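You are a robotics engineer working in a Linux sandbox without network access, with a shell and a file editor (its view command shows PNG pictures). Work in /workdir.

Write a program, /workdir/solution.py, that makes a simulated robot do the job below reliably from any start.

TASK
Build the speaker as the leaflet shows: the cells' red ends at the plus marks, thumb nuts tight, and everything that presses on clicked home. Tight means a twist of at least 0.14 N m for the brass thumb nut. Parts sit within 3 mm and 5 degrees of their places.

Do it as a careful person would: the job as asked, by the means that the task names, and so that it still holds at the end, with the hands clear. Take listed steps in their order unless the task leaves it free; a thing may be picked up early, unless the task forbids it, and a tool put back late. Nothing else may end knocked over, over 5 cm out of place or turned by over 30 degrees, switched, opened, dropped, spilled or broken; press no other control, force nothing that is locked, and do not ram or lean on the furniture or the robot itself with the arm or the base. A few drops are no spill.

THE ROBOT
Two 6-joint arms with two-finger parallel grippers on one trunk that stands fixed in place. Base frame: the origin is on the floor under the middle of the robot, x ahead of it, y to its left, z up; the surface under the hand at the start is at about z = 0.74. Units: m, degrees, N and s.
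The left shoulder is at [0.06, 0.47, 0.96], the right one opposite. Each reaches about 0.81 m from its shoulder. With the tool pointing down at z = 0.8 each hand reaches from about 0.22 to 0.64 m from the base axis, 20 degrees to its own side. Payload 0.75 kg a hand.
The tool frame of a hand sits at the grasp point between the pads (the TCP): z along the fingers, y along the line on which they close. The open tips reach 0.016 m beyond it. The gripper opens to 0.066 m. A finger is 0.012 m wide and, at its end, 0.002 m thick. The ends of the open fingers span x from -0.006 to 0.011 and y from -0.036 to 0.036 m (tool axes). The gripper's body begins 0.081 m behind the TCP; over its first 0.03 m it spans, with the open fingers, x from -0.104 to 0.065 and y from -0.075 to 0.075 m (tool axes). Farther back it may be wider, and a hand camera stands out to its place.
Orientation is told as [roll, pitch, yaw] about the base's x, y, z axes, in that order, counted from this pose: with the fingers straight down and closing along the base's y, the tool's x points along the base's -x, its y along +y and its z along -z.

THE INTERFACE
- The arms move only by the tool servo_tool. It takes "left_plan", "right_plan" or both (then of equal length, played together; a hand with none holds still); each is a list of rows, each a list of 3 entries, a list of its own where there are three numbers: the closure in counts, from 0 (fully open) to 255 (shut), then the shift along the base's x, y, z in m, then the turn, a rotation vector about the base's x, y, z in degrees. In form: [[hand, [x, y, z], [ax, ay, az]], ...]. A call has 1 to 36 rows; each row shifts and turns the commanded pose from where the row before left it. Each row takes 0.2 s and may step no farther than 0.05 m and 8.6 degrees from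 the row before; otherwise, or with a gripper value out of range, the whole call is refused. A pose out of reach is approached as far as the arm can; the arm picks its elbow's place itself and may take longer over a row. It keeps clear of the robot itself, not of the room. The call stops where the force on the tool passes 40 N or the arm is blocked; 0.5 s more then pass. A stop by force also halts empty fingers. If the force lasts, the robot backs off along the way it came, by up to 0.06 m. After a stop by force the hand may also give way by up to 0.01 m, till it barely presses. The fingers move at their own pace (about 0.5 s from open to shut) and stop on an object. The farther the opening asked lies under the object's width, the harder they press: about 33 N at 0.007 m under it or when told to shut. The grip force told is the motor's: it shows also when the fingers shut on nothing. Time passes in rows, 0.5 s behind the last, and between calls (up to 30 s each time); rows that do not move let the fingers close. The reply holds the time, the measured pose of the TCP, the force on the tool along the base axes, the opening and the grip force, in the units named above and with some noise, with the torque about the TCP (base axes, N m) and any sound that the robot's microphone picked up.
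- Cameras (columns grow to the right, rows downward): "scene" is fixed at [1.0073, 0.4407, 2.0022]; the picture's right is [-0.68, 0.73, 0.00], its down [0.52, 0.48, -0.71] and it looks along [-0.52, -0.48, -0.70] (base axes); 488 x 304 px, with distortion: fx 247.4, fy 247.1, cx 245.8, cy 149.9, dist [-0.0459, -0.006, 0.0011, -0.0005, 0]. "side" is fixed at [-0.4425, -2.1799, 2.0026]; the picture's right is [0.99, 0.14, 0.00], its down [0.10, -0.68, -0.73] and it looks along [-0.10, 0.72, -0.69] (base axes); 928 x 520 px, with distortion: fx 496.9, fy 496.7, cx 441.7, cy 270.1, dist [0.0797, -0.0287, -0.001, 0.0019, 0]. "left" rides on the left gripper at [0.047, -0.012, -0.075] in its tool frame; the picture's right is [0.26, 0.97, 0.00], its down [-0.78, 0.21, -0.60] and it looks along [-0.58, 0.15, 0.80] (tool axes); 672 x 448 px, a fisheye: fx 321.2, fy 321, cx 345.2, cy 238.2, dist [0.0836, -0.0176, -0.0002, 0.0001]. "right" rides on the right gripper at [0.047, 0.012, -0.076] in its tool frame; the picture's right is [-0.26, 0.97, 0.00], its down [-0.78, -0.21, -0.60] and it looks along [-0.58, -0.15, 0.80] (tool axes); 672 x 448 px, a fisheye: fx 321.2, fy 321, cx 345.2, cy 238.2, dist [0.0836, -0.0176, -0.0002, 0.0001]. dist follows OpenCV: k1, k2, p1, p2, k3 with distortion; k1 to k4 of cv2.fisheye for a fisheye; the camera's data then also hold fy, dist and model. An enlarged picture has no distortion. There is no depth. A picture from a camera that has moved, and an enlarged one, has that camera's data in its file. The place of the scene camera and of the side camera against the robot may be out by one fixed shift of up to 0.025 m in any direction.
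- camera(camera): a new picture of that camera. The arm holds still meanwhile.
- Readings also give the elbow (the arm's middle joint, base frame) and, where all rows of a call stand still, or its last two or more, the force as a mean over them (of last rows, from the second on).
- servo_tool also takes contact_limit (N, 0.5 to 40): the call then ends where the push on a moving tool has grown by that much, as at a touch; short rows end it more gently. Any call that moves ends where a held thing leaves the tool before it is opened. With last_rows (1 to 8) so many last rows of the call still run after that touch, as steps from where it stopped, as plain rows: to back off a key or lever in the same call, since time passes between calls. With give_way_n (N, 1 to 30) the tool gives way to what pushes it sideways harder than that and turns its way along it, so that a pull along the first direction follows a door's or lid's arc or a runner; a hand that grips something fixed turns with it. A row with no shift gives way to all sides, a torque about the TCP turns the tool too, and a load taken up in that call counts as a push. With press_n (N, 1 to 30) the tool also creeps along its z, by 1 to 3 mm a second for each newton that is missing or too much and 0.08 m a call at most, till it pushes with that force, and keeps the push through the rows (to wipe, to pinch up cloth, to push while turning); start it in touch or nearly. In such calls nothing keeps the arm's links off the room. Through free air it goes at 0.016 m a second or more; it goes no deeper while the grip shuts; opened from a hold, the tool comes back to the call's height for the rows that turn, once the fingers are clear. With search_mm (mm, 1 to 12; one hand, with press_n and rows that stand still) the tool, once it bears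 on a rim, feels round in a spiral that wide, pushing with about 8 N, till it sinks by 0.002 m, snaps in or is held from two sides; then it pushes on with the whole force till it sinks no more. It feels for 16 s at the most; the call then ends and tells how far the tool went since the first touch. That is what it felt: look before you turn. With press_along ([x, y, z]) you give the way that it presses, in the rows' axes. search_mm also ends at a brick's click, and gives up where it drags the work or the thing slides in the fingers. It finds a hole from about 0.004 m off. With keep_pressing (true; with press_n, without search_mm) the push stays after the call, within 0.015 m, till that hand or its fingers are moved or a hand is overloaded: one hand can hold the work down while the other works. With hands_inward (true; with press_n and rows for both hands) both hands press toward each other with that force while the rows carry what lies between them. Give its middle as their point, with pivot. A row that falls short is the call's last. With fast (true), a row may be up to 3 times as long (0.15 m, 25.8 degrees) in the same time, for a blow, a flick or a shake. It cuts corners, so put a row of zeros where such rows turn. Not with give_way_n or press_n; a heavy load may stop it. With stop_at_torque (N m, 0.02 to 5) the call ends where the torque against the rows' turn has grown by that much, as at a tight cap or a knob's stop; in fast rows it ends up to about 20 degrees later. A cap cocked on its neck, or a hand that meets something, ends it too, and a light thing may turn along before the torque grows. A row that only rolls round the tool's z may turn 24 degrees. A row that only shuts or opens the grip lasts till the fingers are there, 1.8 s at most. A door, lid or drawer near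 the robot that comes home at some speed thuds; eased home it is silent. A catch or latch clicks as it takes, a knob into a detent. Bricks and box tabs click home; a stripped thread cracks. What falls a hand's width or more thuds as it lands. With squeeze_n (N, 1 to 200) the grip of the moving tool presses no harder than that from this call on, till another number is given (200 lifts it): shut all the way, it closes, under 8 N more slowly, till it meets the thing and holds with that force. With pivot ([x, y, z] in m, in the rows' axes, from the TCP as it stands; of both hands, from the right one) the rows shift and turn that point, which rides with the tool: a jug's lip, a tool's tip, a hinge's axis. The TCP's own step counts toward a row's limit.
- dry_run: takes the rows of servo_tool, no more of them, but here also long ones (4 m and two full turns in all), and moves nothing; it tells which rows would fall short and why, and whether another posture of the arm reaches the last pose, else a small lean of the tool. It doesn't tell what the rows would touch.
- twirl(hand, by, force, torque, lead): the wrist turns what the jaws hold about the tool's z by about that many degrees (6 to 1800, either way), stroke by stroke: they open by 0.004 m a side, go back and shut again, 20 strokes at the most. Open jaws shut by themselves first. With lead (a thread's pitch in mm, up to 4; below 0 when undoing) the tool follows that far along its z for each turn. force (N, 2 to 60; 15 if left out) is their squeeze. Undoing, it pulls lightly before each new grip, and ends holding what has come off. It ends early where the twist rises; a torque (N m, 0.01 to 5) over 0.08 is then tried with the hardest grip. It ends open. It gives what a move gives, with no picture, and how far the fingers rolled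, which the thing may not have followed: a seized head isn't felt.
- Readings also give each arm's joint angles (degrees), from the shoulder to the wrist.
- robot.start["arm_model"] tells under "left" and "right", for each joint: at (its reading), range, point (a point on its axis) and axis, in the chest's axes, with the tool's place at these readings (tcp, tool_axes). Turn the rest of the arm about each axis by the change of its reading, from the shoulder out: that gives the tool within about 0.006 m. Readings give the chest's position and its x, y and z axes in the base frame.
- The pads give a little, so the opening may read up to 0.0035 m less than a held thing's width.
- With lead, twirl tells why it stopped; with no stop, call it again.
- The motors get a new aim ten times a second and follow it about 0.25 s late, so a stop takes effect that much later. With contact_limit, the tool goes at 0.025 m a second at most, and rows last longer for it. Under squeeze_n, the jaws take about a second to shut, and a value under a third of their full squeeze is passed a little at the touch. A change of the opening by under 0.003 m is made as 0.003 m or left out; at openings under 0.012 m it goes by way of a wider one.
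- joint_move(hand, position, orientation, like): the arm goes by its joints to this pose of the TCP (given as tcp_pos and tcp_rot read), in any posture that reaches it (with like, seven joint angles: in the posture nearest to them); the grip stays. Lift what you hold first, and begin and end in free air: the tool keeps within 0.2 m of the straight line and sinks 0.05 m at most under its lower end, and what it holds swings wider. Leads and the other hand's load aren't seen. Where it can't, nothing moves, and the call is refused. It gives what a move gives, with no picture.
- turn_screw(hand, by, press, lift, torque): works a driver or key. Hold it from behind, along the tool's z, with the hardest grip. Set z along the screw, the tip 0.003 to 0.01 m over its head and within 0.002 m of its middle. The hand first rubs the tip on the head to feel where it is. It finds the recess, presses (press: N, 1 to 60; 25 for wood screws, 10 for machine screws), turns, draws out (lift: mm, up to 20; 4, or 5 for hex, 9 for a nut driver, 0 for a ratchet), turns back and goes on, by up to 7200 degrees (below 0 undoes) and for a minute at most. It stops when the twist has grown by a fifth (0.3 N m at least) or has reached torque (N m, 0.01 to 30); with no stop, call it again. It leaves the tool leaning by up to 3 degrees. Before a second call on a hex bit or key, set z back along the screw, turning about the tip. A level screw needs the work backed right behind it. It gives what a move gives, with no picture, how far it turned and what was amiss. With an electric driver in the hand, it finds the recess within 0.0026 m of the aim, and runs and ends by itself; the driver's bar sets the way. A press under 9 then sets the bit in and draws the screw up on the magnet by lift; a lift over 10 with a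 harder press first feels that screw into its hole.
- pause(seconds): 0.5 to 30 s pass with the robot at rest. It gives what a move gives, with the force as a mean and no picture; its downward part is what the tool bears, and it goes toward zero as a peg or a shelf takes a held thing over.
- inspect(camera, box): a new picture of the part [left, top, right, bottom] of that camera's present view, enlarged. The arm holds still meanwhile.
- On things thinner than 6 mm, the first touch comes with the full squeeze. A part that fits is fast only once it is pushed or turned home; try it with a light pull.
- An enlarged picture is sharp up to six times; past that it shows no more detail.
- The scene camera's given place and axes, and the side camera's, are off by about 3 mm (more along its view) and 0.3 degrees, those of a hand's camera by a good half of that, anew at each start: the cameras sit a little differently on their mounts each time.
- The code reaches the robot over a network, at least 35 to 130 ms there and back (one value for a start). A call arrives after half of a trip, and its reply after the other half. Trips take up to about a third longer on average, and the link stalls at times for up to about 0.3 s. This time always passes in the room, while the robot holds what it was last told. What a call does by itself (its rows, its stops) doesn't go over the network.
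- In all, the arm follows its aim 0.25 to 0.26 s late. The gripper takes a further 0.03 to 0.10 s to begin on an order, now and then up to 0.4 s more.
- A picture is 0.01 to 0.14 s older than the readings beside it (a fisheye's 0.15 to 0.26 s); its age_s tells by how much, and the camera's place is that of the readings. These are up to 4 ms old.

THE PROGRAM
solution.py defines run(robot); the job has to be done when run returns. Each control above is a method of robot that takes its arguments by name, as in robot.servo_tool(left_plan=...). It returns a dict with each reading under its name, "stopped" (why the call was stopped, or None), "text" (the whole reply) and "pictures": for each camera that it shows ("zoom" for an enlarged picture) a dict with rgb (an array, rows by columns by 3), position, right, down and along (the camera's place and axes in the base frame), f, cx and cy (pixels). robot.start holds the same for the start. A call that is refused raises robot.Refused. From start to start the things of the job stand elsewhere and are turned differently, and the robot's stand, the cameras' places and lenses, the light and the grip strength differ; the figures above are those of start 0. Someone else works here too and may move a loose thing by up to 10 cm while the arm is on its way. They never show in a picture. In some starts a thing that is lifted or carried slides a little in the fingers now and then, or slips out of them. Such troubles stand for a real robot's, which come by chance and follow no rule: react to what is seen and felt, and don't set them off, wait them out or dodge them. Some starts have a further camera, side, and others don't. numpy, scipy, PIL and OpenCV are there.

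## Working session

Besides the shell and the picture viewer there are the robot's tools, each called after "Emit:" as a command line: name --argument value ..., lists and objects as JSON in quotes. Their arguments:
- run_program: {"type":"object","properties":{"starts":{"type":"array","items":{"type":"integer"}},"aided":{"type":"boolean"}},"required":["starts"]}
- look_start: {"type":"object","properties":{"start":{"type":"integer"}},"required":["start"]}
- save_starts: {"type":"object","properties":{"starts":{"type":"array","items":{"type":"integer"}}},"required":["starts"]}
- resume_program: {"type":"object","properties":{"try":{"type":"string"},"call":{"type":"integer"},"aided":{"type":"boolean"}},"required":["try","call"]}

Start 0 reads:
time: 0.0
left_tcp_pos: [0.4009, 0.5861, 0.9309]
left_tcp_rot: [-0.5, 1.5, 0.1]
left_force: [0.6, 0.3, 0.3]
left_torque: [0.0, -0.01, 0.03]
left_opening: 0.066
left_grasp_force: 0.1
left_joint angles: [-18.8, 6.2, 0.0, 107.7, 0.0, 67.8, -18.8]
left_elbow: [0.1469, 0.5, 1.2519]
right_tcp_pos: [0.323, -0.3618, 1.0336]
right_tcp_rot: [-0.1, 0.6, 0.1]
right_force: [0.3, -0.4, -0.4]
right_torque: [0.03, -0.02, 0.01]
right_opening: 0.066
right_grasp_force: 0.0
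right_joint angles: [22.2, -13.4, 0.0, 109.6, 0.2, 84.5, 22.0]
right_elbow: [0.0489, -0.4739, 1.266]
chest position: [0.0001, 0.0, 0.96]
chest axes: [[1.0, 0.0, 0.0], [0.0, 1.0, 0.0], [0.0, 0.0, 1.0]]
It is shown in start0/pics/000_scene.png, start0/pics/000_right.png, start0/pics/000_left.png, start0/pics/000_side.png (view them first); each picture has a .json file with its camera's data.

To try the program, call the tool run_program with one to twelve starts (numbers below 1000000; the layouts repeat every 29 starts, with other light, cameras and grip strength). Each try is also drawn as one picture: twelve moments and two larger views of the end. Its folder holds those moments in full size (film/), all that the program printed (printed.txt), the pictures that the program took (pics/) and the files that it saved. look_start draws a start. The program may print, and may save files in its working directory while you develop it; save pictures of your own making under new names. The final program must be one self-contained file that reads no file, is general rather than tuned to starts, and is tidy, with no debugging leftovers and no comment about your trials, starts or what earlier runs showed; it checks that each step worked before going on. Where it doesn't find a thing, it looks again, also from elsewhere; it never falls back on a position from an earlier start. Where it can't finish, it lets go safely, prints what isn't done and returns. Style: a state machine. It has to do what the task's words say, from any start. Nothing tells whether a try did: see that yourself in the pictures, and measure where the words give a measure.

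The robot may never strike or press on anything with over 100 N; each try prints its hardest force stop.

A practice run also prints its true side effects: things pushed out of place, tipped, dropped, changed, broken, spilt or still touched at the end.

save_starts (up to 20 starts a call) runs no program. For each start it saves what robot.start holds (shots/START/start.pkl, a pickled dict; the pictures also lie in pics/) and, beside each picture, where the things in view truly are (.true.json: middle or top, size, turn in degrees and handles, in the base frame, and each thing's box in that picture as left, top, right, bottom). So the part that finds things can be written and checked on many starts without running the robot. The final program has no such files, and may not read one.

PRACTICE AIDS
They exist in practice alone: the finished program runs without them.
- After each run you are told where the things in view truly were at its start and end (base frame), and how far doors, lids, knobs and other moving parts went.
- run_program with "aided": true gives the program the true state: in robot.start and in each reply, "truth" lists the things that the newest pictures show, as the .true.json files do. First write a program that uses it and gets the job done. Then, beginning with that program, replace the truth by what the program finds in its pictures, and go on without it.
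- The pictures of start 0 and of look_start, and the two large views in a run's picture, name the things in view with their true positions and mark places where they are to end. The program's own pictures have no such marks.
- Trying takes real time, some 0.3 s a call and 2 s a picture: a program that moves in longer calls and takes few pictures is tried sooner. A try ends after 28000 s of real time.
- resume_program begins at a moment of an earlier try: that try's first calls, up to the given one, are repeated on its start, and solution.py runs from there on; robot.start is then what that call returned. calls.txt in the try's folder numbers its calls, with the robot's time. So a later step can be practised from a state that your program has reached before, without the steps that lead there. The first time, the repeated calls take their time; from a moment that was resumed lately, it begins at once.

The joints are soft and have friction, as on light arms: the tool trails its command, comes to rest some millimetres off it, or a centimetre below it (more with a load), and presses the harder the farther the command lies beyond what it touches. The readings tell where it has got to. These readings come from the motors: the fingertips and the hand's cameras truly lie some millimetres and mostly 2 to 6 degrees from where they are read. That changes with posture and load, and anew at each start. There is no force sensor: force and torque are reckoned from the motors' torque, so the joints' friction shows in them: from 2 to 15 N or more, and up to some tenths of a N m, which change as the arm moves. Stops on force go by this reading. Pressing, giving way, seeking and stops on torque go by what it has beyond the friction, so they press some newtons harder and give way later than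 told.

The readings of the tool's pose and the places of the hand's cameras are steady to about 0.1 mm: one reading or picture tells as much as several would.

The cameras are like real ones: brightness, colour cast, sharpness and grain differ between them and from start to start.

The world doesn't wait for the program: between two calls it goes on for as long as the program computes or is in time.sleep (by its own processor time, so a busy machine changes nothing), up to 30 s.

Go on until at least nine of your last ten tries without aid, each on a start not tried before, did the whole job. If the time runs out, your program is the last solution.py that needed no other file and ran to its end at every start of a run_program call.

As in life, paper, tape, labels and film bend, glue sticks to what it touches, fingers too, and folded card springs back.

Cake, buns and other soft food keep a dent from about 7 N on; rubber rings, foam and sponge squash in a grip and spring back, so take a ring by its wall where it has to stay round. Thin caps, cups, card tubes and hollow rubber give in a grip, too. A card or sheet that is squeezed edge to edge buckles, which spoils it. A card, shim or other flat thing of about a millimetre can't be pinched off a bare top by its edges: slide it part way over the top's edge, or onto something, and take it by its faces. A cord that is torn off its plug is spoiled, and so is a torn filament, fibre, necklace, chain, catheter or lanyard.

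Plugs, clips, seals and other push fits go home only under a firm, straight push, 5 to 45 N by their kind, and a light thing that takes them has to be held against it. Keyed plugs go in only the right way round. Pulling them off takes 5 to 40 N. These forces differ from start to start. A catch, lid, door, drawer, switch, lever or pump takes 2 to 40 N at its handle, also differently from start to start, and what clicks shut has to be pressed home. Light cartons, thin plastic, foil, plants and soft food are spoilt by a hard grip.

```bash
cd /workdir; ls -laR . | head -50; nproc; free -g; python3 -V; python3 -c "import cv2, numpy, scipy; print(cv2.__version__, numpy.__version__, scipy.__version__)"; pip list 2>/dev/null
```

```text
.:
total 16
drwxr-xr-x  4 agent agent 4096 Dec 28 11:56 .
drwxr-xr-x 22 root  root  4096 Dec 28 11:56 ..
drwxr-xr-x  2 agent agent 4096 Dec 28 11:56 pics
drwxr-xr-x  3 agent agent 4096 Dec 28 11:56 start0

./pics:
total 8
drwxr-xr-x 2 agent agent 4096 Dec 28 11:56 .
drwxr-xr-x 4 agent agent 4096 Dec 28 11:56 ..

./start0:
total 12
drwxr-xr-x 3 agent agent 4096 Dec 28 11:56 .
drwxr-xr-x 4 agent agent 4096 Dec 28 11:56 ..
drwxr-xr-x 2 agent agent 4096 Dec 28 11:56 pics

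./start0/pics:
total 1752
drwxr-xr-x 2 agent agent   4096 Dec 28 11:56 .
drwxr-xr-x 3 agent agent   4096 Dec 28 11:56 ..
-rw-r--r-- 1 agent agent    274 Jan  1  1970 000_left.json
-rw-r--r-- 1 agent agent 344140 Jan  1  1970 000_left.png
-rw-r--r-- 1 agent agent    277 Jan  1  1970 000_right.json
-rw-r--r-- 1 agent agent 468069 Jan  1  1970 000_right.png
-rw-r--r-- 1 agent agent    276 Jan  1  1970 000_scene.json
-rw-r--r-- 1 agent agent 250990 Jan  1  1970 000_scene.png
-rw-r--r-- 1 agent agent    275 Jan  1  1970 000_side.json
-rw-r--r-- 1 agent agent 692749 Jan  1  1970 000_side.png
2
               total        used        free      shared  buff/cache   available
Mem:               3           0           3           0           0           3
Swap:              0           0           0
Python 3.13.15
4.12.0 2.3.5 1.16.1
```

View /workdir/start0/pics/000_scene.png

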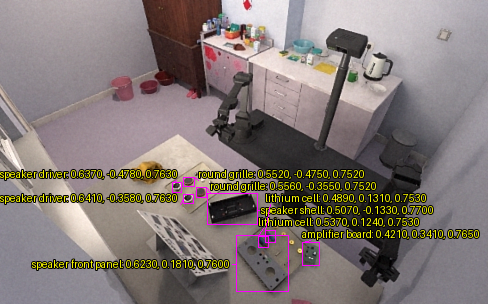

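View /workdir/start0/pics/000_right.png

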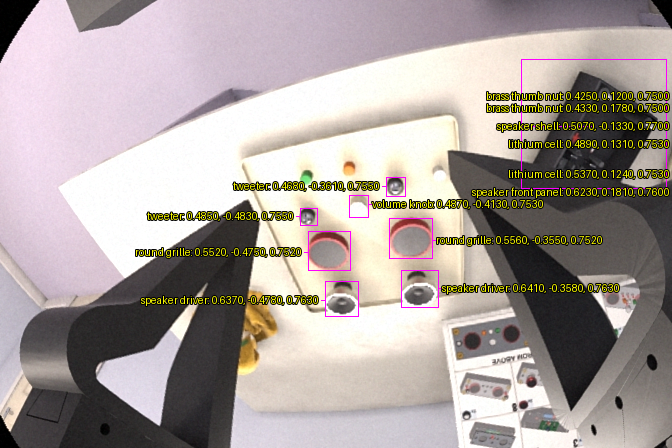

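View /workdir/start0/pics/000_left.png

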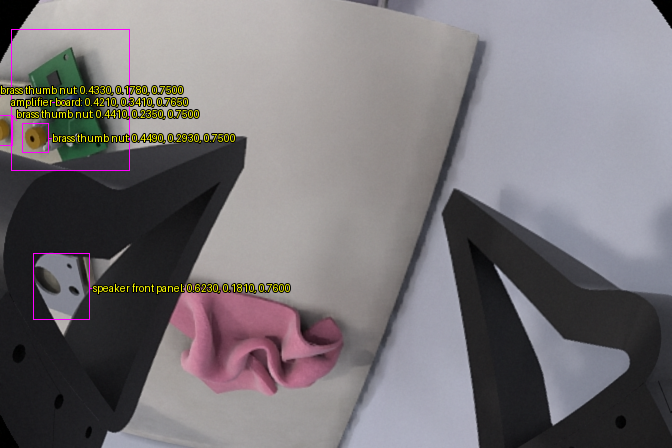

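View /workdir/start0/pics/000_side.png

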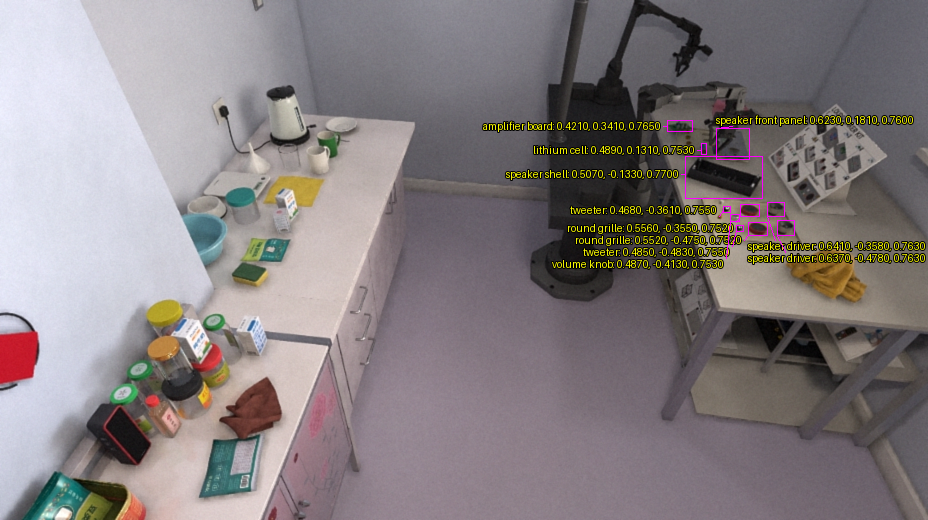

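Emit:
save_starts --starts '[0,1,2,3,4,5,6,7,8,9,10,11,12,13,14,15,16,17,18,19]'

```text
shots/0: start.pkl, pics/000_scene.true.json, pics/000_right.true.json, pics/000_left.true.json, pics/000_side.true.json
shots/1: start.pkl, pics/000_scene.true.json, pics/000_right.true.json, pics/000_left.true.json, pics/000_side.true.json
shots/2: start.pkl, pics/000_scene.true.json, pics/000_right.true.json, pics/000_left.true.json, pics/000_side.true.json
shots/3: start.pkl, pics/000_scene.true.json, pics/000_right.true.json, pics/000_left.true.json, pics/000_side.true.json
shots/4: start.pkl, pics/000_scene.true.json, pics/000_right.true.json, pics/000_left.true.json, pics/000_side.true.json
shots/5: start.pkl, pics/000_scene.true.json, pics/000_right.true.json, pics/000_left.true.json, pics/000_side.true.json
shots/6: start.pkl, pics/000_scene.true.json, pics/000_right.true.json, pics/000_left.true.json, pics/000_side.true.json
shots/7: start.pkl, pics/000_scene.true.json, pics/000_right.true.json, pics/000_left.true.json, pics/000_side.true.json
shots/8: start.pkl, pics/000_scene.true.json, pics/000_right.true.json, pics/000_left.true.json, pics/000_side.true.json
shots/9: start.pkl, pics/000_scene.true.json, pics/000_right.true.json, pics/000_left.true.json, pics/000_side.true.json
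shots/10: start.pkl, pics/000_scene.true.json, pics/000_right.true.json, pics/000_left.true.json, pics/000_side.true.json
shots/11: start.pkl, pics/000_scene.true.json, pics/000_right.true.json, pics/000_left.true.json, pics/000_side.true.json
shots/12: start.pkl, pics/000_scene.true.json, pics/000_right.true.json, pics/000_left.true.json, pics/000_side.true.json
shots/13: start.pkl, pics/000_scene.true.json, pics/000_right.true.json, pics/000_left.true.json, pics/000_side.true.json
shots/14: start.pkl, pics/000_scene.true.json, pics/000_right.true.json, pics/000_left.true.json, pics/000_side.true.json
shots/15: start.pkl, pics/000_scene.true.json, pics/000_right.true.json, pics/000_left.true.json, pics/000_side.true.json
shots/16: start.pkl, pics/000_scene.true.json, pics/000_right.true.json, pics/000_left.true.json, pics/000_side.true.json
shots/17: start.pkl, pics/000_scene.true.json, pics/000_right.true.json, pics/000_left.true.json, pics/000_side.true.json
shots/18: start.pkl, pics/000_scene.true.json, pics/000_right.true.json, pics/000_left.true.json, pics/000_side.true.json
shots/19: start.pkl, pics/000_scene.true.json, pics/000_right.true.json, pics/000_left.true.json, pics/000_side.true.json
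```

Emit:
look_start --start 1

```text
time: 0.0
left_tcp_pos: [0.3478, 0.0557, 1.0099]
left_tcp_rot: [0.9, 0.6, -0.3]
left_force: [1.5, 0.3, -0.3]
left_torque: [-0.04, -0.04, 0.0]
left_opening: 0.066
left_grasp_force: 0.0
left_joint angles: [55.2, 32.0, 0.0, 52.9, 0.0, 96.2, 54.9]
left_elbow: [0.1789, 0.2979, 1.1829]
right_tcp_pos: [0.3797, -0.3162, 1.0024]
right_tcp_rot: [-0.2, 0.7, 0.1]
right_force: [-0.9, -1.4, 0.0]
right_torque: [-0.02, 0.03, -0.01]
right_opening: 0.066
right_grasp_force: 0.2
right_joint angles: [25.6, 0.6, 0.0, 100.4, 0.2, 79.7, 25.4]
right_elbow: [0.116, -0.443, 1.259]
chest position: [0.0, 0.0, 0.96]
chest axes: [[1.0, 0.0, 0.0], [0.0, 1.0, 0.0], [0.0, 0.0, 1.0]]
pictures: runs/002_start1/pics/000_scene.png, runs/002_start1/pics/000_right.png, runs/002_start1/pics/000_left.png, runs/002_start1/pics/000_side.png
```

```bash
cd /workdir; cat start0/pics/*.json
```

```text
{"position": [0.3551, 0.5742, 1.007], "right": [-0.2572, 0.9664, -0.0028], "down": [0.7909, 0.2121, 0.574], "along": [0.5553, 0.1454, -0.8189], "f": 321.2, "cx": 345.2, "cy": 238.2, "fy": 321.0, "dist": [0.0836, -0.0176, -0.0002, 0.0001], "model": "fisheye", "age_s": 0.232}{"position": [0.2768, -0.3504, 1.1096], "right": [0.2544, 0.9671, -0.0048], "down": [0.7823, -0.2029, 0.5888], "along": [0.5685, -0.1535, -0.8082], "f": 321.2, "cx": 345.2, "cy": 238.2, "fy": 321.0, "dist": [0.0836, -0.0176, -0.0002, 0.0001], "model": "fisheye", "age_s": 0.19}{"position": [1.0073, 0.4407, 2.0022], "right": [-0.6785, 0.7346, 0.0], "down": [0.5155, 0.4761, -0.7125], "along": [-0.5234, -0.4834, -0.7017], "f": 247.4, "cx": 245.8, "cy": 149.9, "fy": 247.1, "dist": [-0.0459, -0.006, 0.0011, -0.0005, 0], "model": "radial", "age_s": 0.08}{"position": [-0.4425, -2.1799, 2.0026], "right": [0.9898, 0.1423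, 0.0], "down": [0.0976, -0.679, -0.7276], "along": [-0.1035, 0.7202, -0.686], "f": 496.9, "cx": 441.7, "cy": 270.1, "fy": 496.7, "dist": [0.0797, -0.0287, -0.001, 0.0019, 0], "model": "radial", "age_s": 0.058}
```

```bash
cd /workdir; for f in shots/0/pics/*.true.json; do echo $f; cat $f; echo; done; python3 -c "
import pickle
s=pickle.load(open('shots/0/start.pkl','rb'))
for k,v in s.items():
    if k!='pictures': print(k, repr(v))
print({k:{kk:(vv if kk!='rgb' else vv.shape) for kk,vv in v.items()} for k,v in s['pictures'].items()})
"
```

```text
shots/0/pics/000_left.true.json
{"time_s": 0.0, "things": [{"name": "speaker shell", "centre": [0.507, -0.133, 0.77], "size": [0.26, 0.11, 0.06], "yaw": 150.0, "tilt": 0, "foot_top_z": [0.74, 0.8]}, {"name": "amplifier board", "centre": [0.421, 0.341, 0.765], "size": [0.096, 0.06, 0.027], "yaw": 20.0, "tilt": 0, "foot_top_z": [0.752, 0.779], "box": [11, 29, 129, 170]}, {"name": "speaker front panel", "centre": [0.623, 0.181, 0.76], "size": [0.26, 0.11, 0.004], "yaw": -98.0, "tilt": 0, "foot_top_z": [0.758, 0.762], "box": [33, 253, 89, 319]}, {"name": "speaker driver", "centre": [0.641, -0.358, 0.763], "size": [0.052, 0.052, 0.039], "yaw": -92.0, "tilt": 0, "foot_top_z": [0.744, 0.783]}, {"name": "speaker driver", "centre": [0.637, -0.478, 0.763], "size": [0.052, 0.052, 0.039], "yaw": -92.0, "tilt": 0, "foot_top_z": [0.744, 0.783]}, {"name": "lithium cell", "centre": [0.537, 0.124, 0.753], "size": [0.065, 0.018, 0.018], "yaw": -98.0, "tilt": 0, "foot_top_z": [0.744, 0.762]}, {"name": "lithium cell", "centre": [0.489, 0.131, 0.753], "size": [0.065, 0.018, 0.018], "yaw": -98.0, "tilt": 0, "foot_top_z": [0.744, 0.762]}, {"name": "brass thumb nut", "centre": [0.449, 0.293, 0.75], "size": [0.022, 0.022, 0.013], "yaw": 82.0, "tilt":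 0, "foot_top_z": [0.744, 0.757], "box": [22, 123, 48, 152]}, {"name": "brass thumb nut", "centre": [0.441, 0.235, 0.75], "size": [0.022, 0.022, 0.013], "yaw": 82.0, "tilt": 0, "foot_top_z": [0.744, 0.757], "box": [-13, 115, 12, 145]}, {"name": "brass thumb nut", "centre": [0.433, 0.178, 0.75], "size": [0.022, 0.022, 0.013], "yaw": 82.0, "tilt": 0, "foot_top_z": [0.744, 0.757], "box": [-40, 108, -18, 138]}, {"name": "brass thumb nut", "centre": [0.425, 0.12, 0.75], "size": [0.022, 0.022, 0.013], "yaw": 82.0, "tilt": 0, "foot_top_z": [0.744, 0.757]}, {"name": "round grille", "centre": [0.556, -0.355, 0.752], "size": [0.06, 0.058, 0.016], "yaw": 88.0, "tilt": 0, "foot_top_z": [0.744, 0.76]}, {"name": "tweeter", "centre": [0.468, -0.361, 0.755], "size": [0.021, 0.021, 0.022], "yaw": 117.0, "tilt": 0, "foot_top_z": [0.744, 0.765]}, {"name": "round grille", "centre": [0.552, -0.475, 0.752], "size": [0.06, 0.058, 0.016], "yaw": 88.0, "tilt": 0, "foot_top_z": [0.744, 0.76]}, {"name": "tweeter", "centre": [0.485, -0.483, 0.755], "size": [0.021, 0.021, 0.022], "yaw": 88.0, "tilt": 0, "foot_top_z": [0.744, 0.765]}, {"name": "volume knob", "centre": [0.487, -0.413, 0.753], "size": [0.023, 0.023, 0.018], "yaw": 88.0, "tilt": 0, "foot_top_z": [0.744, 0.762]}]}
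shots/0/pics/000_right.true.json
{"time_s": 0.0, "things": [{"name": "speaker shell", "centre": [0.507, -0.133, 0.77], "size": [0.26, 0.11, 0.06], "yaw": 150.0, "tilt": 0, "foot_top_z": [0.74, 0.8], "box": [521, 59, 666, 188]}, {"name": "amplifier board", "centre": [0.421, 0.341, 0.765], "size": [0.096, 0.06, 0.027], "yaw": 20.0, "tilt": 0, "foot_top_z": [0.752, 0.779]}, {"name": "speaker front panel", "centre": [0.623, 0.181, 0.76], "size": [0.26, 0.11, 0.004], "yaw": -98.0, "tilt": 0, "foot_top_z": [0.758, 0.762], "box": [727, 186, 737, 199]}, {"name": "speaker driver", "centre": [0.641, -0.358, 0.763], "size": [0.052, 0.052, 0.039], "yaw": -92.0, "tilt": 0, "foot_top_z": [0.744, 0.783], "box": [401, 270, 438, 307]}, {"name": "speaker driver", "centre": [0.637, -0.478, 0.763], "size": [0.052, 0.052, 0.039], "yaw": -92.0, "tilt": 0, "foot_top_z": [0.744, 0.783], "box": [325, 281, 358, 316]}, {"name": "lithium cell", "centre": [0.537, 0.124, 0.753], "size": [0.065, 0.018, 0.018], "yaw": -98.0, "tilt": 0, "foot_top_z": [0.744, 0.762], "box": [678, 161, 712, 182]}, {"name": "lithium cell", "centre": [0.489, 0.131, 0.753], "size": [0.065, 0.018, 0.018], "yaw": -98.0, "tilt": 0, "foot_top_z": [0.744, 0.762], "box": [687, 132, 722, 160]}, {"name": "brass thumb nut", "centre": [0.449, 0.293, 0.75], "size": [0.022, 0.022, 0.013], "yaw": 82.0, "tilt": 0, "foot_top_z": [0.744, 0.757]}, {"name": "brass thumb nut", "centre": [0.441, 0.235, 0.75], "size": [0.022, 0.022, 0.013], "yaw": 82.0, "tilt": 0, "foot_top_z": [0.744, 0.757]}, {"name": "brass thumb nut", "centre": [0.433, 0.178, 0.75], "size": [0.022, 0.022, 0.013], "yaw": 82.0, "tilt": 0, "foot_top_z": [0.744, 0.757], "box": [721, 104, 726, 116]}, {"name": "brass thumb nut", "centre": [0.425, 0.12, 0.75], "size": [0.022, 0.022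, 0.013], "yaw": 82.0, "tilt": 0, "foot_top_z": [0.744, 0.757], "box": [698, 94, 718, 119]}, {"name": "round grille", "centre": [0.556, -0.355, 0.752], "size": [0.06, 0.058, 0.016], "yaw": 88.0, "tilt": 0, "foot_top_z": [0.744, 0.76], "box": [389, 218, 432, 258]}, {"name": "tweeter", "centre": [0.468, -0.361, 0.755], "size": [0.021, 0.021, 0.022], "yaw": 117.0, "tilt": 0, "foot_top_z": [0.744, 0.765], "box": [386, 177, 405, 196]}, {"name": "round grille", "centre": [0.552, -0.475, 0.752], "size": [0.06, 0.058, 0.016], "yaw": 88.0, "tilt": 0, "foot_top_z": [0.744, 0.76], "box": [308, 231, 350, 270]}, {"name": "tweeter", "centre": [0.485, -0.483, 0.755], "size": [0.021, 0.021, 0.022], "yaw": 88.0, "tilt": 0, "foot_top_z": [0.744, 0.765], "box": [300, 208, 317, 225]}, {"name": "volume knob", "centre": [0.487, -0.413, 0.753], "size": [0.023, 0.023, 0.018], "yaw": 88.0, "tilt": 0, "foot_top_z": [0.744, 0.762], "box": [349, 195, 368, 217]}]}
shots/0/pics/000_scene.true.json
{"time_s": 0.0, "things": [{"name": "speaker shell", "centre": [0.507, -0.133, 0.77], "size": [0.26, 0.11, 0.06], "yaw": 150.0, "tilt": 0, "foot_top_z": [0.74, 0.8], "box": [207, 193, 257, 224]}, {"name": "amplifier board", "centre": [0.421, 0.341, 0.765], "size": [0.096, 0.06, 0.027], "yaw": 20.0, "tilt": 0, "foot_top_z": [0.752, 0.779], "box": [302, 242, 319, 265]}, {"name": "speaker front panel", "centre": [0.623, 0.181, 0.76], "size": [0.26, 0.11, 0.004], "yaw": -98.0, "tilt": 0, "foot_top_z": [0.758, 0.762], "box": [236, 235, 288, 291]}, {"name": "speaker driver", "centre": [0.641, -0.358, 0.763], "size": [0.052, 0.052, 0.039], "yaw": -92.0, "tilt": 0, "foot_top_z": [0.744, 0.783], "box": [183, 194, 193, 203]}, {"name": "speaker driver", "centre": [0.637, -0.478, 0.763], "size": [0.052, 0.052, 0.039],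 "yaw": -92.0, "tilt": 0, "foot_top_z": [0.744, 0.783], "box": [172, 182, 181, 192]}, {"name": "lithium cell", "centre": [0.537, 0.124, 0.753], "size": [0.065, 0.018, 0.018], "yaw": -98.0, "tilt": 0, "foot_top_z": [0.744, 0.762], "box": [258, 236, 268, 247]}, {"name": "lithium cell", "centre": [0.489, 0.131, 0.753], "size": [0.065, 0.018, 0.018], "yaw": -98.0, "tilt": 0, "foot_top_z": [0.744, 0.762], "box": [265, 230, 275, 242]}, {"name": "brass thumb nut", "centre": [0.449, 0.293, 0.75], "size": [0.022, 0.022, 0.013], "yaw": 82.0, "tilt": 0, "foot_top_z": [0.744, 0.757]}, {"name": "brass thumb nut", "centre": [0.441, 0.235, 0.75], "size": [0.022, 0.022, 0.013], "yaw": 82.0, "tilt": 0, "foot_top_z": [0.744, 0.757]}, {"name": "brass thumb nut", "centre": [0.433, 0.178, 0.75], "size": [0.022, 0.022, 0.013], "yaw": 82.0, "tilt": 0, "foot_top_z": [0.744, 0.757]}, {"name": "brass thumb nut", "centre": [0.425, 0.12, 0.75], "size": [0.022, 0.022, 0.013], "yaw": 82.0, "tilt": 0, "foot_top_z": [0.744, 0.757]}, {"name": "round grille", "centre": [0.556, -0.355, 0.752], "size": [0.06, 0.058, 0.016], "yaw": 88.0, "tilt": 0, "foot_top_z": [0.744, 0.76], "box": [196, 187, 206, 197]}, {"name": "tweeter", "centre": [0.468, -0.361, 0.755], "size": [0.021, 0.021, 0.022], "yaw": 117.0, "tilt": 0, "foot_top_z": [0.744, 0.765]}, {"name": "round grille", "centre": [0.552, -0.475, 0.752], "size": [0.06, 0.058, 0.016], "yaw": 88.0, "tilt": 0, "foot_top_z": [0.744, 0.76], "box": [183, 177, 194, 186]}, {"name": "tweeter", "centre": [0.485, -0.483, 0.755], "size": [0.021, 0.021, 0.022], "yaw": 88.0, "tilt": 0, "foot_top_z": [0.744, 0.765]}, {"name": "volume knob", "centre": [0.487, -0.413, 0.753], "size": [0.023, 0.023, 0.018], "yaw": 88.0, "tilt": 0, "foot_top_z": [0.744, 0.762]}]}
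shots/0/pics/000_side.true.json
{"time_s": 0.0, "things": [{"name": "speaker shell", "centre": [0.507, -0.133, 0.77], "size": [0.26, 0.11, 0.06], "yaw": 150.0, "tilt": 0, "foot_top_z": [0.74, 0.8], "box": [685, 156, 762, 198]}, {"name": "amplifier board", "centre": [0.421, 0.341, 0.765], "size": [0.096, 0.06, 0.027], "yaw": 20.0, "tilt": 0, "foot_top_z": [0.752, 0.779], "box": [667, 120, 692, 131]}, {"name": "speaker front panel", "centre": [0.623, 0.181, 0.76], "size": [0.26, 0.11, 0.004], "yaw": -98.0, "tilt": 0, "foot_top_z": [0.758, 0.762], "box": [716, 128, 749, 159]}, {"name": "speaker driver", "centre": [0.641, -0.358, 0.763], "size": [0.052, 0.052, 0.039], "yaw": -92.0, "tilt": 0, "foot_top_z": [0.744, 0.783], "box": [767, 202, 784, 216]}, {"name": "speaker driver", "centre": [0.637, -0.478, 0.763], "size": [0.052, 0.052, 0.039], "yaw": -92.0, "tilt": 0, "foot_top_z": [0.744, 0.783], "box": [777, 220, 794, 235]}, {"name": "lithium cell", "centre": [0.537, 0.124, 0.753], "size": [0.065, 0.018, 0.018], "yaw": -98.0, "tilt": 0, "foot_top_z": [0.744, 0.762]}, {"name": "lithium cell", "centre": [0.489, 0.131, 0.753], "size": [0.065, 0.018, 0.018], "yaw": -98.0, "tilt": 0, "foot_top_z": [0.744, 0.762], "box": [701, 143, 706, 154]}, {"name": "brass thumb nut", "centre": [0.449, 0.293, 0.75], "size": [0.022, 0.022, 0.013], "yaw": 82.0, "tilt": 0, "foot_top_z": [0.744, 0.757]}, {"name": "brass thumb nut", "centre": [0.441, 0.235, 0.75], "size": [0.022, 0.022, 0.013], "yaw": 82.0, "tilt": 0, "foot_top_z": [0.744, 0.757]}, {"name": "brass thumb nut", "centre": [0.433, 0.178, 0.75], "size": [0.022, 0.022, 0.013], "yaw": 82.0, "tilt": 0, "foot_top_z": [0.744, 0.757]}, {"name": "brass thumb nut", "centre": [0.425, 0.12, 0.75], "size": [0.022, 0.022, 0.013], "yaw": 82.0, "tilt":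 0, "foot_top_z": [0.744, 0.757]}, {"name": "round grille", "centre": [0.556, -0.355, 0.752], "size": [0.06, 0.058, 0.016], "yaw": 88.0, "tilt": 0, "foot_top_z": [0.744, 0.76], "box": [740, 204, 759, 216]}, {"name": "tweeter", "centre": [0.468, -0.361, 0.755], "size": [0.021, 0.021, 0.022], "yaw": 117.0, "tilt": 0, "foot_top_z": [0.744, 0.765], "box": [723, 206, 730, 212]}, {"name": "round grille", "centre": [0.552, -0.475, 0.752], "size": [0.06, 0.058, 0.016], "yaw": 88.0, "tilt": 0, "foot_top_z": [0.744, 0.76], "box": [748, 222, 767, 235]}, {"name": "tweeter", "centre": [0.485, -0.483, 0.755], "size": [0.021, 0.021, 0.022], "yaw": 88.0, "tilt": 0, "foot_top_z": [0.744, 0.765], "box": [736, 225, 743, 231]}, {"name": "volume knob", "centre": [0.487, -0.413, 0.753], "size": [0.023, 0.023, 0.018], "yaw": 88.0, "tilt": 0, "foot_top_z": [0.744, 0.762], "box": [730, 214, 739, 221]}]}
stopped None
text 'time: 0.0\nleft_tcp_pos: [0.4009, 0.5861, 0.9309]\nleft_tcp_rot: [-0.5, 1.5, 0.1]\nleft_force: [0.6, 0.3, 0.3]\nleft_torque: [0.0, -0.01, 0.03]\nleft_opening: 0.066\nleft_grasp_force: 0.1\nleft_joint angles: [-18.8, 6.2, 0.0, 107.7, 0.0, 67.8, -18.8]\nleft_elbow: [0.1469, 0.5, 1.2519]\nright_tcp_pos: [0.323, -0.3618, 1.0336]\nright_tcp_rot: [-0.1, 0.6, 0.1]\nright_force: [0.3, -0.4, -0.4]\nright_torque: [0.03, -0.02, 0.01]\nright_opening: 0.066\nright_grasp_force: 0.0\nright_joint angles: [22.2, -13.4, 0.0, 109.6, 0.2, 84.5, 22.0]\nright_elbow: [0.0489, -0.4739, 1.266]\nchest position: [0.0001, 0.0, 0.96]\nchest axes: [[1.0, 0.0, 0.0], [0.0, 1.0, 0.0], [0.0, 0.0, 1.0]]'
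time 0.0
left_tcp_pos [0.4009, 0.5861, 0.9309]
left_tcp_rot [-0.5, 1.5, 0.1]
left_force [0.6, 0.3, 0.3]
left_torque [0.0, -0.01, 0.03]
left_opening 0.066
left_grasp_force 0.1
left_joint angles [-18.8, 6.2, 0.0, 107.7, 0.0, 67.8, -18.8]
left_elbow [0.1469, 0.5, 1.2519]
right_tcp_pos [0.323, -0.3618, 1.0336]
right_tcp_rot [-0.1, 0.6, 0.1]
right_force [0.3, -0.4, -0.4]
right_torque [0.03, -0.02, 0.01]
right_opening 0.066
right_grasp_force 0.0
right_joint angles [22.2, -13.4, 0.0, 109.6, 0.2, 84.5, 22.0]
right_elbow [0.0489, -0.4739, 1.266]
chest position [0.0001, 0.0, 0.96]
chest axes [[1.0, 0.0, 0.0], [0.0, 1.0, 0.0], [0.0, 0.0, 1.0]]
arm_model {'left': {'at': [-18.83, 6.19, 0.0, 107.65, 0.01, 67.83, -18.78], 'range': [[-175.0, 175.0], [-104.0, 70.0], [0.0, 0.0], [2.0, 178.0], [-175.0, 175.0], [-105.0, 126.0], [-175.0, 175.0]], 'point': [[0.06, 0.47, -0.048], [0.06, 0.47, 0.0], [0.06, 0.47, 0.0], [0.1466, 0.4996, 0.2918], [0.3198, 0.5586, 0.211], [0.4063, 0.5881, 0.1706], [0.4035, 0.5871, 0.0659]], 'axis': [[0.0, 0.0, -1.0], [-0.3228, 0.9465, 0.0], [0.0, 0.0, 0.0], [-0.3228, 0.9465, 0.0], [-0.8657, -0.2953, 0.4042], [-0.3229, 0.9464, -0.0002], [0.0276, 0.0096, 0.9996]], 'slides': [False, False, False, False, False, False, False], 'tcp': [0.4009, 0.5862, -0.0291], 'tool_axes': [[-0.9996, -0.0017, 0.0268], [-0.002, 1.0, -0.0096], [-0.0268, -0.0096, -0.9996]]}, 'right': {'at': [22.22, -13.44, 0.0, 109.6, 0.17, 84.52, 22.04], 'range': [[-175.0, 175.0], [-104.0, 70.0], [0.0, 0.0], [2.0, 178.0], [-175.0, 175.0], [-105.0, 126.0], [-175.0, 175.0]], 'point': [[0.06, -0.47, -0.0481], [0.06, -0.47, 0.0], [0.06, -0.47, 0.0], [0.0491, -0.4745, 0.3056], [0.2332, -0.3993, 0.2842], [0.3252, -0.3617, 0.2734], [0.3239, -0.3618, 0.1687]], 'axis': [[0.0, 0.0, 1.0], [-0.3782, 0.9257, 0.0], [0.0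, 0.0, 0.0], [-0.3782, 0.9257, 0.0], [0.9204, 0.376, -0.1073], [-0.3779, 0.9259, 0.003], [-0.0121, -0.0017, -0.9999]], 'slides': [False, False, False, False, False, False, False], 'tcp': [0.3229, -0.362, 0.0737], 'tool_axes': [[-0.9999, -0.002, 0.0113], [-0.002, 1.0, -0.0017], [-0.0113, -0.0017, -0.9999]]}}
{'scene': {'position': array([1.0073, 0.4407, 2.0022]), 'right': array([-0.6785,  0.7346,  0.    ]), 'down': array([ 0.5155,  0.4761, -0.7125]), 'along': array([-0.5234, -0.4834, -0.7017]), 'f': 247.4, 'cx': 245.8, 'cy': 149.9, 'fy': 247.1, 'dist': array([-0.0459, -0.006 ,  0.0011, -0.0005,  0.    ]), 'model': 'radial', 'age_s': 0.08, 'rgb': (304, 488, 3)}, 'right': {'position': array([ 0.2768, -0.3504,  1.1096]), 'right': array([ 0.2544,  0.9671, -0.0048]), 'down': array([ 0.7823, -0.2029,  0.5888]), 'along': array([ 0.5685, -0.1535, -0.8082]), 'f': 321.2, 'cx': 345.2, 'cy': 238.2, 'fy': 321.0, 'dist': array([ 0.0836, -0.0176, -0.0002,  0.0001]), 'model': 'fisheye', 'age_s': 0.19, 'rgb': (448, 672, 3)}, 'left': {'position': array([0.3551, 0.5742, 1.007 ]), 'right': array([-0.2572,  0.9664, -0.0028]), 'down': array([0.7909, 0.2121, 0.574 ]), 'along': array([ 0.5553,  0.1454, -0.8189]), 'f': 321.2, 'cx': 345.2, 'cy': 238.2, 'fy': 321.0, 'dist': array([ 0.0836, -0.0176, -0.0002,  0.0001]), 'model': 'fisheye', 'age_s': 0.232, 'rgb': (448, 672, 3)}, 'side': {'position': array([-0.4425, -2.1799,  2.0026]), 'right': array([0.9898, 0.1423, 0.    ]), 'down': array([ 0.0976, -0.679 , -0.7276]), 'along': array([-0.1035,  0.7202, -0.686 ]), 'f': 496.9, 'cx': 441.7, 'cy': 270.1, 'fy': 496.7, 'dist': array([ 0.0797, -0.0287, -0.001 ,  0.0019,  0.    ]), 'model': 'radial', 'age_s': 0.058, 'rgb': (520, 928, 3)}}
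```

View /workdir/runs/002_start1/pics/000_left.png

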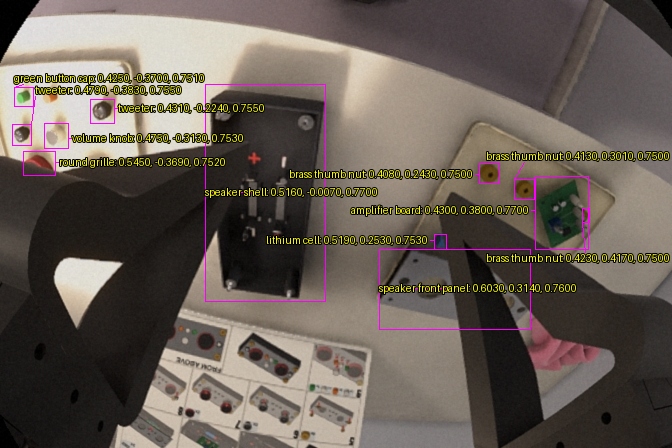

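View /workdir/runs/002_start1/pics/000_scene.png

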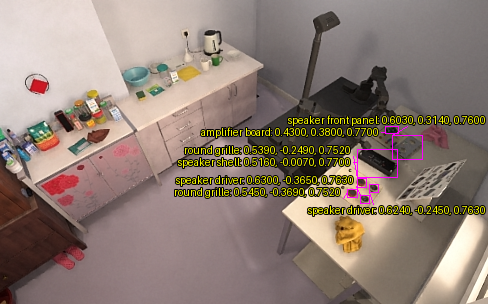

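```bash
cd /workdir; cat > summ.py <<'E'
import json,glob,pickle,numpy as np
for s in range(29):
    try: S=pickle.load(open(f'shots/{s}/start.pkl','rb'))
    except: continue
    th={}
    for f in glob.glob(f'shots/{s}/pics/*.true.json'):
        for t in json.load(open(f))['things']:
            th[(t['name'],tuple(t['centre']))]=t
    print('start',s,list(S['pictures']),'scene',S['pictures']['scene']['position'],S['pictures']['scene']['rgb'].shape,S['pictures']['scene']['f'], 'L',S['left_tcp_pos'],'R',S['right_tcp_pos'],S['chest position'], S['arm_model']['left']['point'][1])
    for k in sorted(th): 
        t=th[k]; print('   ',t['name'],t['centre'],t['size'],t['yaw'],t['tilt'],t['foot_top_z'], {kk:v for kk,v in t.items() if kk not in('name','centre','size','yaw','tilt','foot_top_z','box')})
E
python3 summ.py | head -120; python3 summ.py | grep start
```

```text
start 0 ['scene', 'right', 'left', 'side'] scene [1.0073 0.4407 2.0022] (304, 488, 3) 247.4 L [0.4009, 0.5861, 0.9309] R [0.323, -0.3618, 1.0336] [0.0001, 0.0, 0.96] [0.06, 0.47, 0.0]
    amplifier board [0.421, 0.341, 0.765] [0.096, 0.06, 0.027] 20.0 0 [0.752, 0.779] {}
    brass thumb nut [0.425, 0.12, 0.75] [0.022, 0.022, 0.013] 82.0 0 [0.744, 0.757] {}
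    brass thumb nut [0.433, 0.178, 0.75] [0.022, 0.022, 0.013] 82.0 0 [0.744, 0.757] {}
    brass thumb nut [0.441, 0.235, 0.75] [0.022, 0.022, 0.013] 82.0 0 [0.744, 0.757] {}
    brass thumb nut [0.449, 0.293, 0.75] [0.022, 0.022, 0.013] 82.0 0 [0.744, 0.757] {}
    lithium cell [0.489, 0.131, 0.753] [0.065, 0.018, 0.018] -98.0 0 [0.744, 0.762] {}
    lithium cell [0.537, 0.124, 0.753] [0.065, 0.018, 0.018] -98.0 0 [0.744, 0.762] {}
    round grille [0.552, -0.475, 0.752] [0.06, 0.058, 0.016] 88.0 0 [0.744, 0.76] {}
    round grille [0.556, -0.355, 0.752] [0.06, 0.058, 0.016] 88.0 0 [0.744, 0.76] {}
    speaker driver [0.637, -0.478, 0.763] [0.052, 0.052, 0.039] -92.0 0 [0.744, 0.783] {}
    speaker driver [0.641, -0.358, 0.763] [0.052, 0.052, 0.039] -92.0 0 [0.744, 0.783] {}
    speaker front panel [0.623, 0.181, 0.76] [0.26, 0.11, 0.004] -98.0 0 [0.758, 0.762] {}
    speaker shell [0.507, -0.133, 0.77] [0.26, 0.11, 0.06] 150.0 0 [0.74, 0.8] {}
    tweeter [0.468, -0.361, 0.755] [0.021, 0.021, 0.022] 117.0 0 [0.744, 0.765] {}
    tweeter [0.485, -0.483, 0.755] [0.021, 0.021, 0.022] 88.0 0 [0.744, 0.765] {}
    volume knob [0.487, -0.413, 0.753] [0.023, 0.023, 0.018] 88.0 0 [0.744, 0.762] {}
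start 1 ['scene', 'right', 'left', 'side'] scene [ 0.7295 -1.4841  2.2434] (304, 488, 3) 256.9 L [0.3478, 0.0557, 1.0099] R [0.3797, -0.3162, 1.0024] [0.0, 0.0, 0.96] [0.06, 0.47, 0.0]
    amplifier board [0.43, 0.38, 0.77] [0.096, 0.06, 0.027] -130.0 0 [0.757, 0.784] {}
    brass thumb nut [0.408, 0.243, 0.75] [0.022, 0.022, 0.013] 85.0 0 [0.744, 0.757] {}
    brass thumb nut [0.413, 0.301, 0.75] [0.022, 0.022, 0.013] 85.0 0 [0.744, 0.757] {}
    brass thumb nut [0.423, 0.417, 0.75] [0.022, 0.022, 0.013] 85.0 0 [0.744, 0.757] {}
    green button cap [0.425, -0.37, 0.751] [0.015, 0.015, 0.014] 93.0 0 [0.744, 0.758] {}
    lithium cell [0.472, 0.257, 0.753] [0.065, 0.018, 0.018] -95.0 0 [0.744, 0.762] {}
    lithium cell [0.519, 0.253, 0.753] [0.065, 0.018, 0.018] -95.0 0 [0.744, 0.762] {}
    round grille [0.539, -0.249, 0.752] [0.06, 0.058, 0.016] 93.0 0 [0.744, 0.76] {}
    round grille [0.545, -0.369, 0.752] [0.06, 0.058, 0.016] 93.0 0 [0.744, 0.76] {}
    speaker driver [0.624, -0.245, 0.763] [0.052, 0.052, 0.039] -87.0 0 [0.744, 0.783] {}
    speaker driver [0.63, -0.365, 0.763] [0.052, 0.052, 0.039] -87.0 0 [0.744, 0.783] {}
    speaker front panel [0.603, 0.314, 0.76] [0.26, 0.11, 0.004] -95.0 0 [0.758, 0.762] {}
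    speaker shell [0.516, -0.007, 0.77] [0.26, 0.11, 0.06] -175.0 0 [0.74, 0.8] {}
    tweeter [0.431, -0.224, 0.755] [0.021, 0.021, 0.022] -82.0 0 [0.744, 0.765] {}
    tweeter [0.479, -0.383, 0.755] [0.021, 0.021, 0.022] 93.0 0 [0.744, 0.765] {}
    volume knob [0.475, -0.313, 0.753] [0.023, 0.023, 0.018] 93.0 0 [0.744, 0.762] {}
start 2 ['scene', 'right', 'left', 'side'] scene [0.8335 0.5535 1.8375] (304, 488, 3) 234.9 L [0.4996, 0.469, 0.9839] R [0.3075, -0.406, 0.991] [-0.0001, 0.0001, 0.9601] [0.06, 0.47, 0.0]
    amplifier board [0.31, 0.345, 0.768] [0.096, 0.06, 0.027] 3.0 5 [0.751, 0.785] {}
    green button cap [0.273, -0.474, 0.751] [0.015, 0.015, 0.014] 88.0 0 [0.744, 0.758] {}
    lithium cell [0.325, 0.16, 0.753] [0.065, 0.018, 0.018] -89.0 0 [0.744, 0.762] {}
    lithium cell [0.373, 0.16, 0.753] [0.065, 0.018, 0.018] -89.0 0 [0.744, 0.762] {}
    orange button cap [0.274, -0.419, 0.751] [0.015, 0.015, 0.014] 88.0 0 [0.744, 0.758] {}
start 0 ['scene', 'right', 'left', 'side'] scene [1.0073 0.4407 2.0022] (304, 488, 3) 247.4 L [0.4009, 0.5861, 0.9309] R [0.323, -0.3618, 1.0336] [0.0001, 0.0, 0.96] [0.06, 0.47, 0.0]
start 1 ['scene', 'right', 'left', 'side'] scene [ 0.7295 -1.4841  2.2434] (304, 488, 3) 256.9 L [0.3478, 0.0557, 1.0099] R [0.3797, -0.3162, 1.0024] [0.0, 0.0, 0.96] [0.06, 0.47, 0.0]
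start 2 ['scene', 'right', 'left', 'side'] scene [0.8335 0.5535 1.8375] (304, 488, 3) 234.9 L [0.4996, 0.469, 0.9839] R [0.3075, -0.406, 0.991] [-0.0001, 0.0001, 0.9601] [0.06, 0.47, 0.0]Traceback (most recent call last):
  File "/workdir/summ.py", line 11, in <module>
    t=th[k]; print('   ',t['name'],t['centre'],t['size'],t['yaw'],t['tilt'],t['foot_top_z'], {kk:v for kk,v in t.items() if kk not in('name','centre','size','yaw','tilt','foot_top_z','box')})
                                               ~^^^^^^^^
KeyError: 'size'
Traceback (most recent call last):
  File "/workdir/summ.py", line 11, in <module>
    t=th[k]; print('   ',t['name'],t['centre'],t['size'],t['yaw'],t['tilt'],t['foot_top_z'], {kk:v for kk,v in t.items() if kk not in('name','centre','size','yaw','tilt','foot_top_z','box')})
                                               ~^^^^^^^^
KeyError: 'size'
```

Emit:
save_starts --starts '[20,21,22,23,24,25,26,27,28]'

```text
shots/20: start.pkl, pics/000_scene.true.json, pics/000_right.true.json, pics/000_left.true.json, pics/000_side.true.json
shots/21: start.pkl, pics/000_scene.true.json, pics/000_right.true.json, pics/000_left.true.json, pics/000_side.true.json
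shots/22: start.pkl, pics/000_scene.true.json, pics/000_right.true.json, pics/000_left.true.json, pics/000_side.true.json
shots/23: start.pkl, pics/000_scene.true.json, pics/000_right.true.json, pics/000_left.true.json, pics/000_side.true.json
shots/24: start.pkl, pics/000_scene.true.json, pics/000_right.true.json, pics/000_left.true.json, pics/000_side.true.json
shots/25: start.pkl, pics/000_scene.true.json, pics/000_right.true.json, pics/000_left.true.json, pics/000_side.true.json
shots/26: start.pkl, pics/000_scene.true.json, pics/000_right.true.json, pics/000_left.true.json, pics/000_side.true.json
shots/27: start.pkl, pics/000_scene.true.json, pics/000_right.true.json, pics/000_left.true.json, pics/000_side.true.json
shots/28: start.pkl, pics/000_scene.true.json, pics/000_right.true.json, pics/000_left.true.json, pics/000_side.true.json
```

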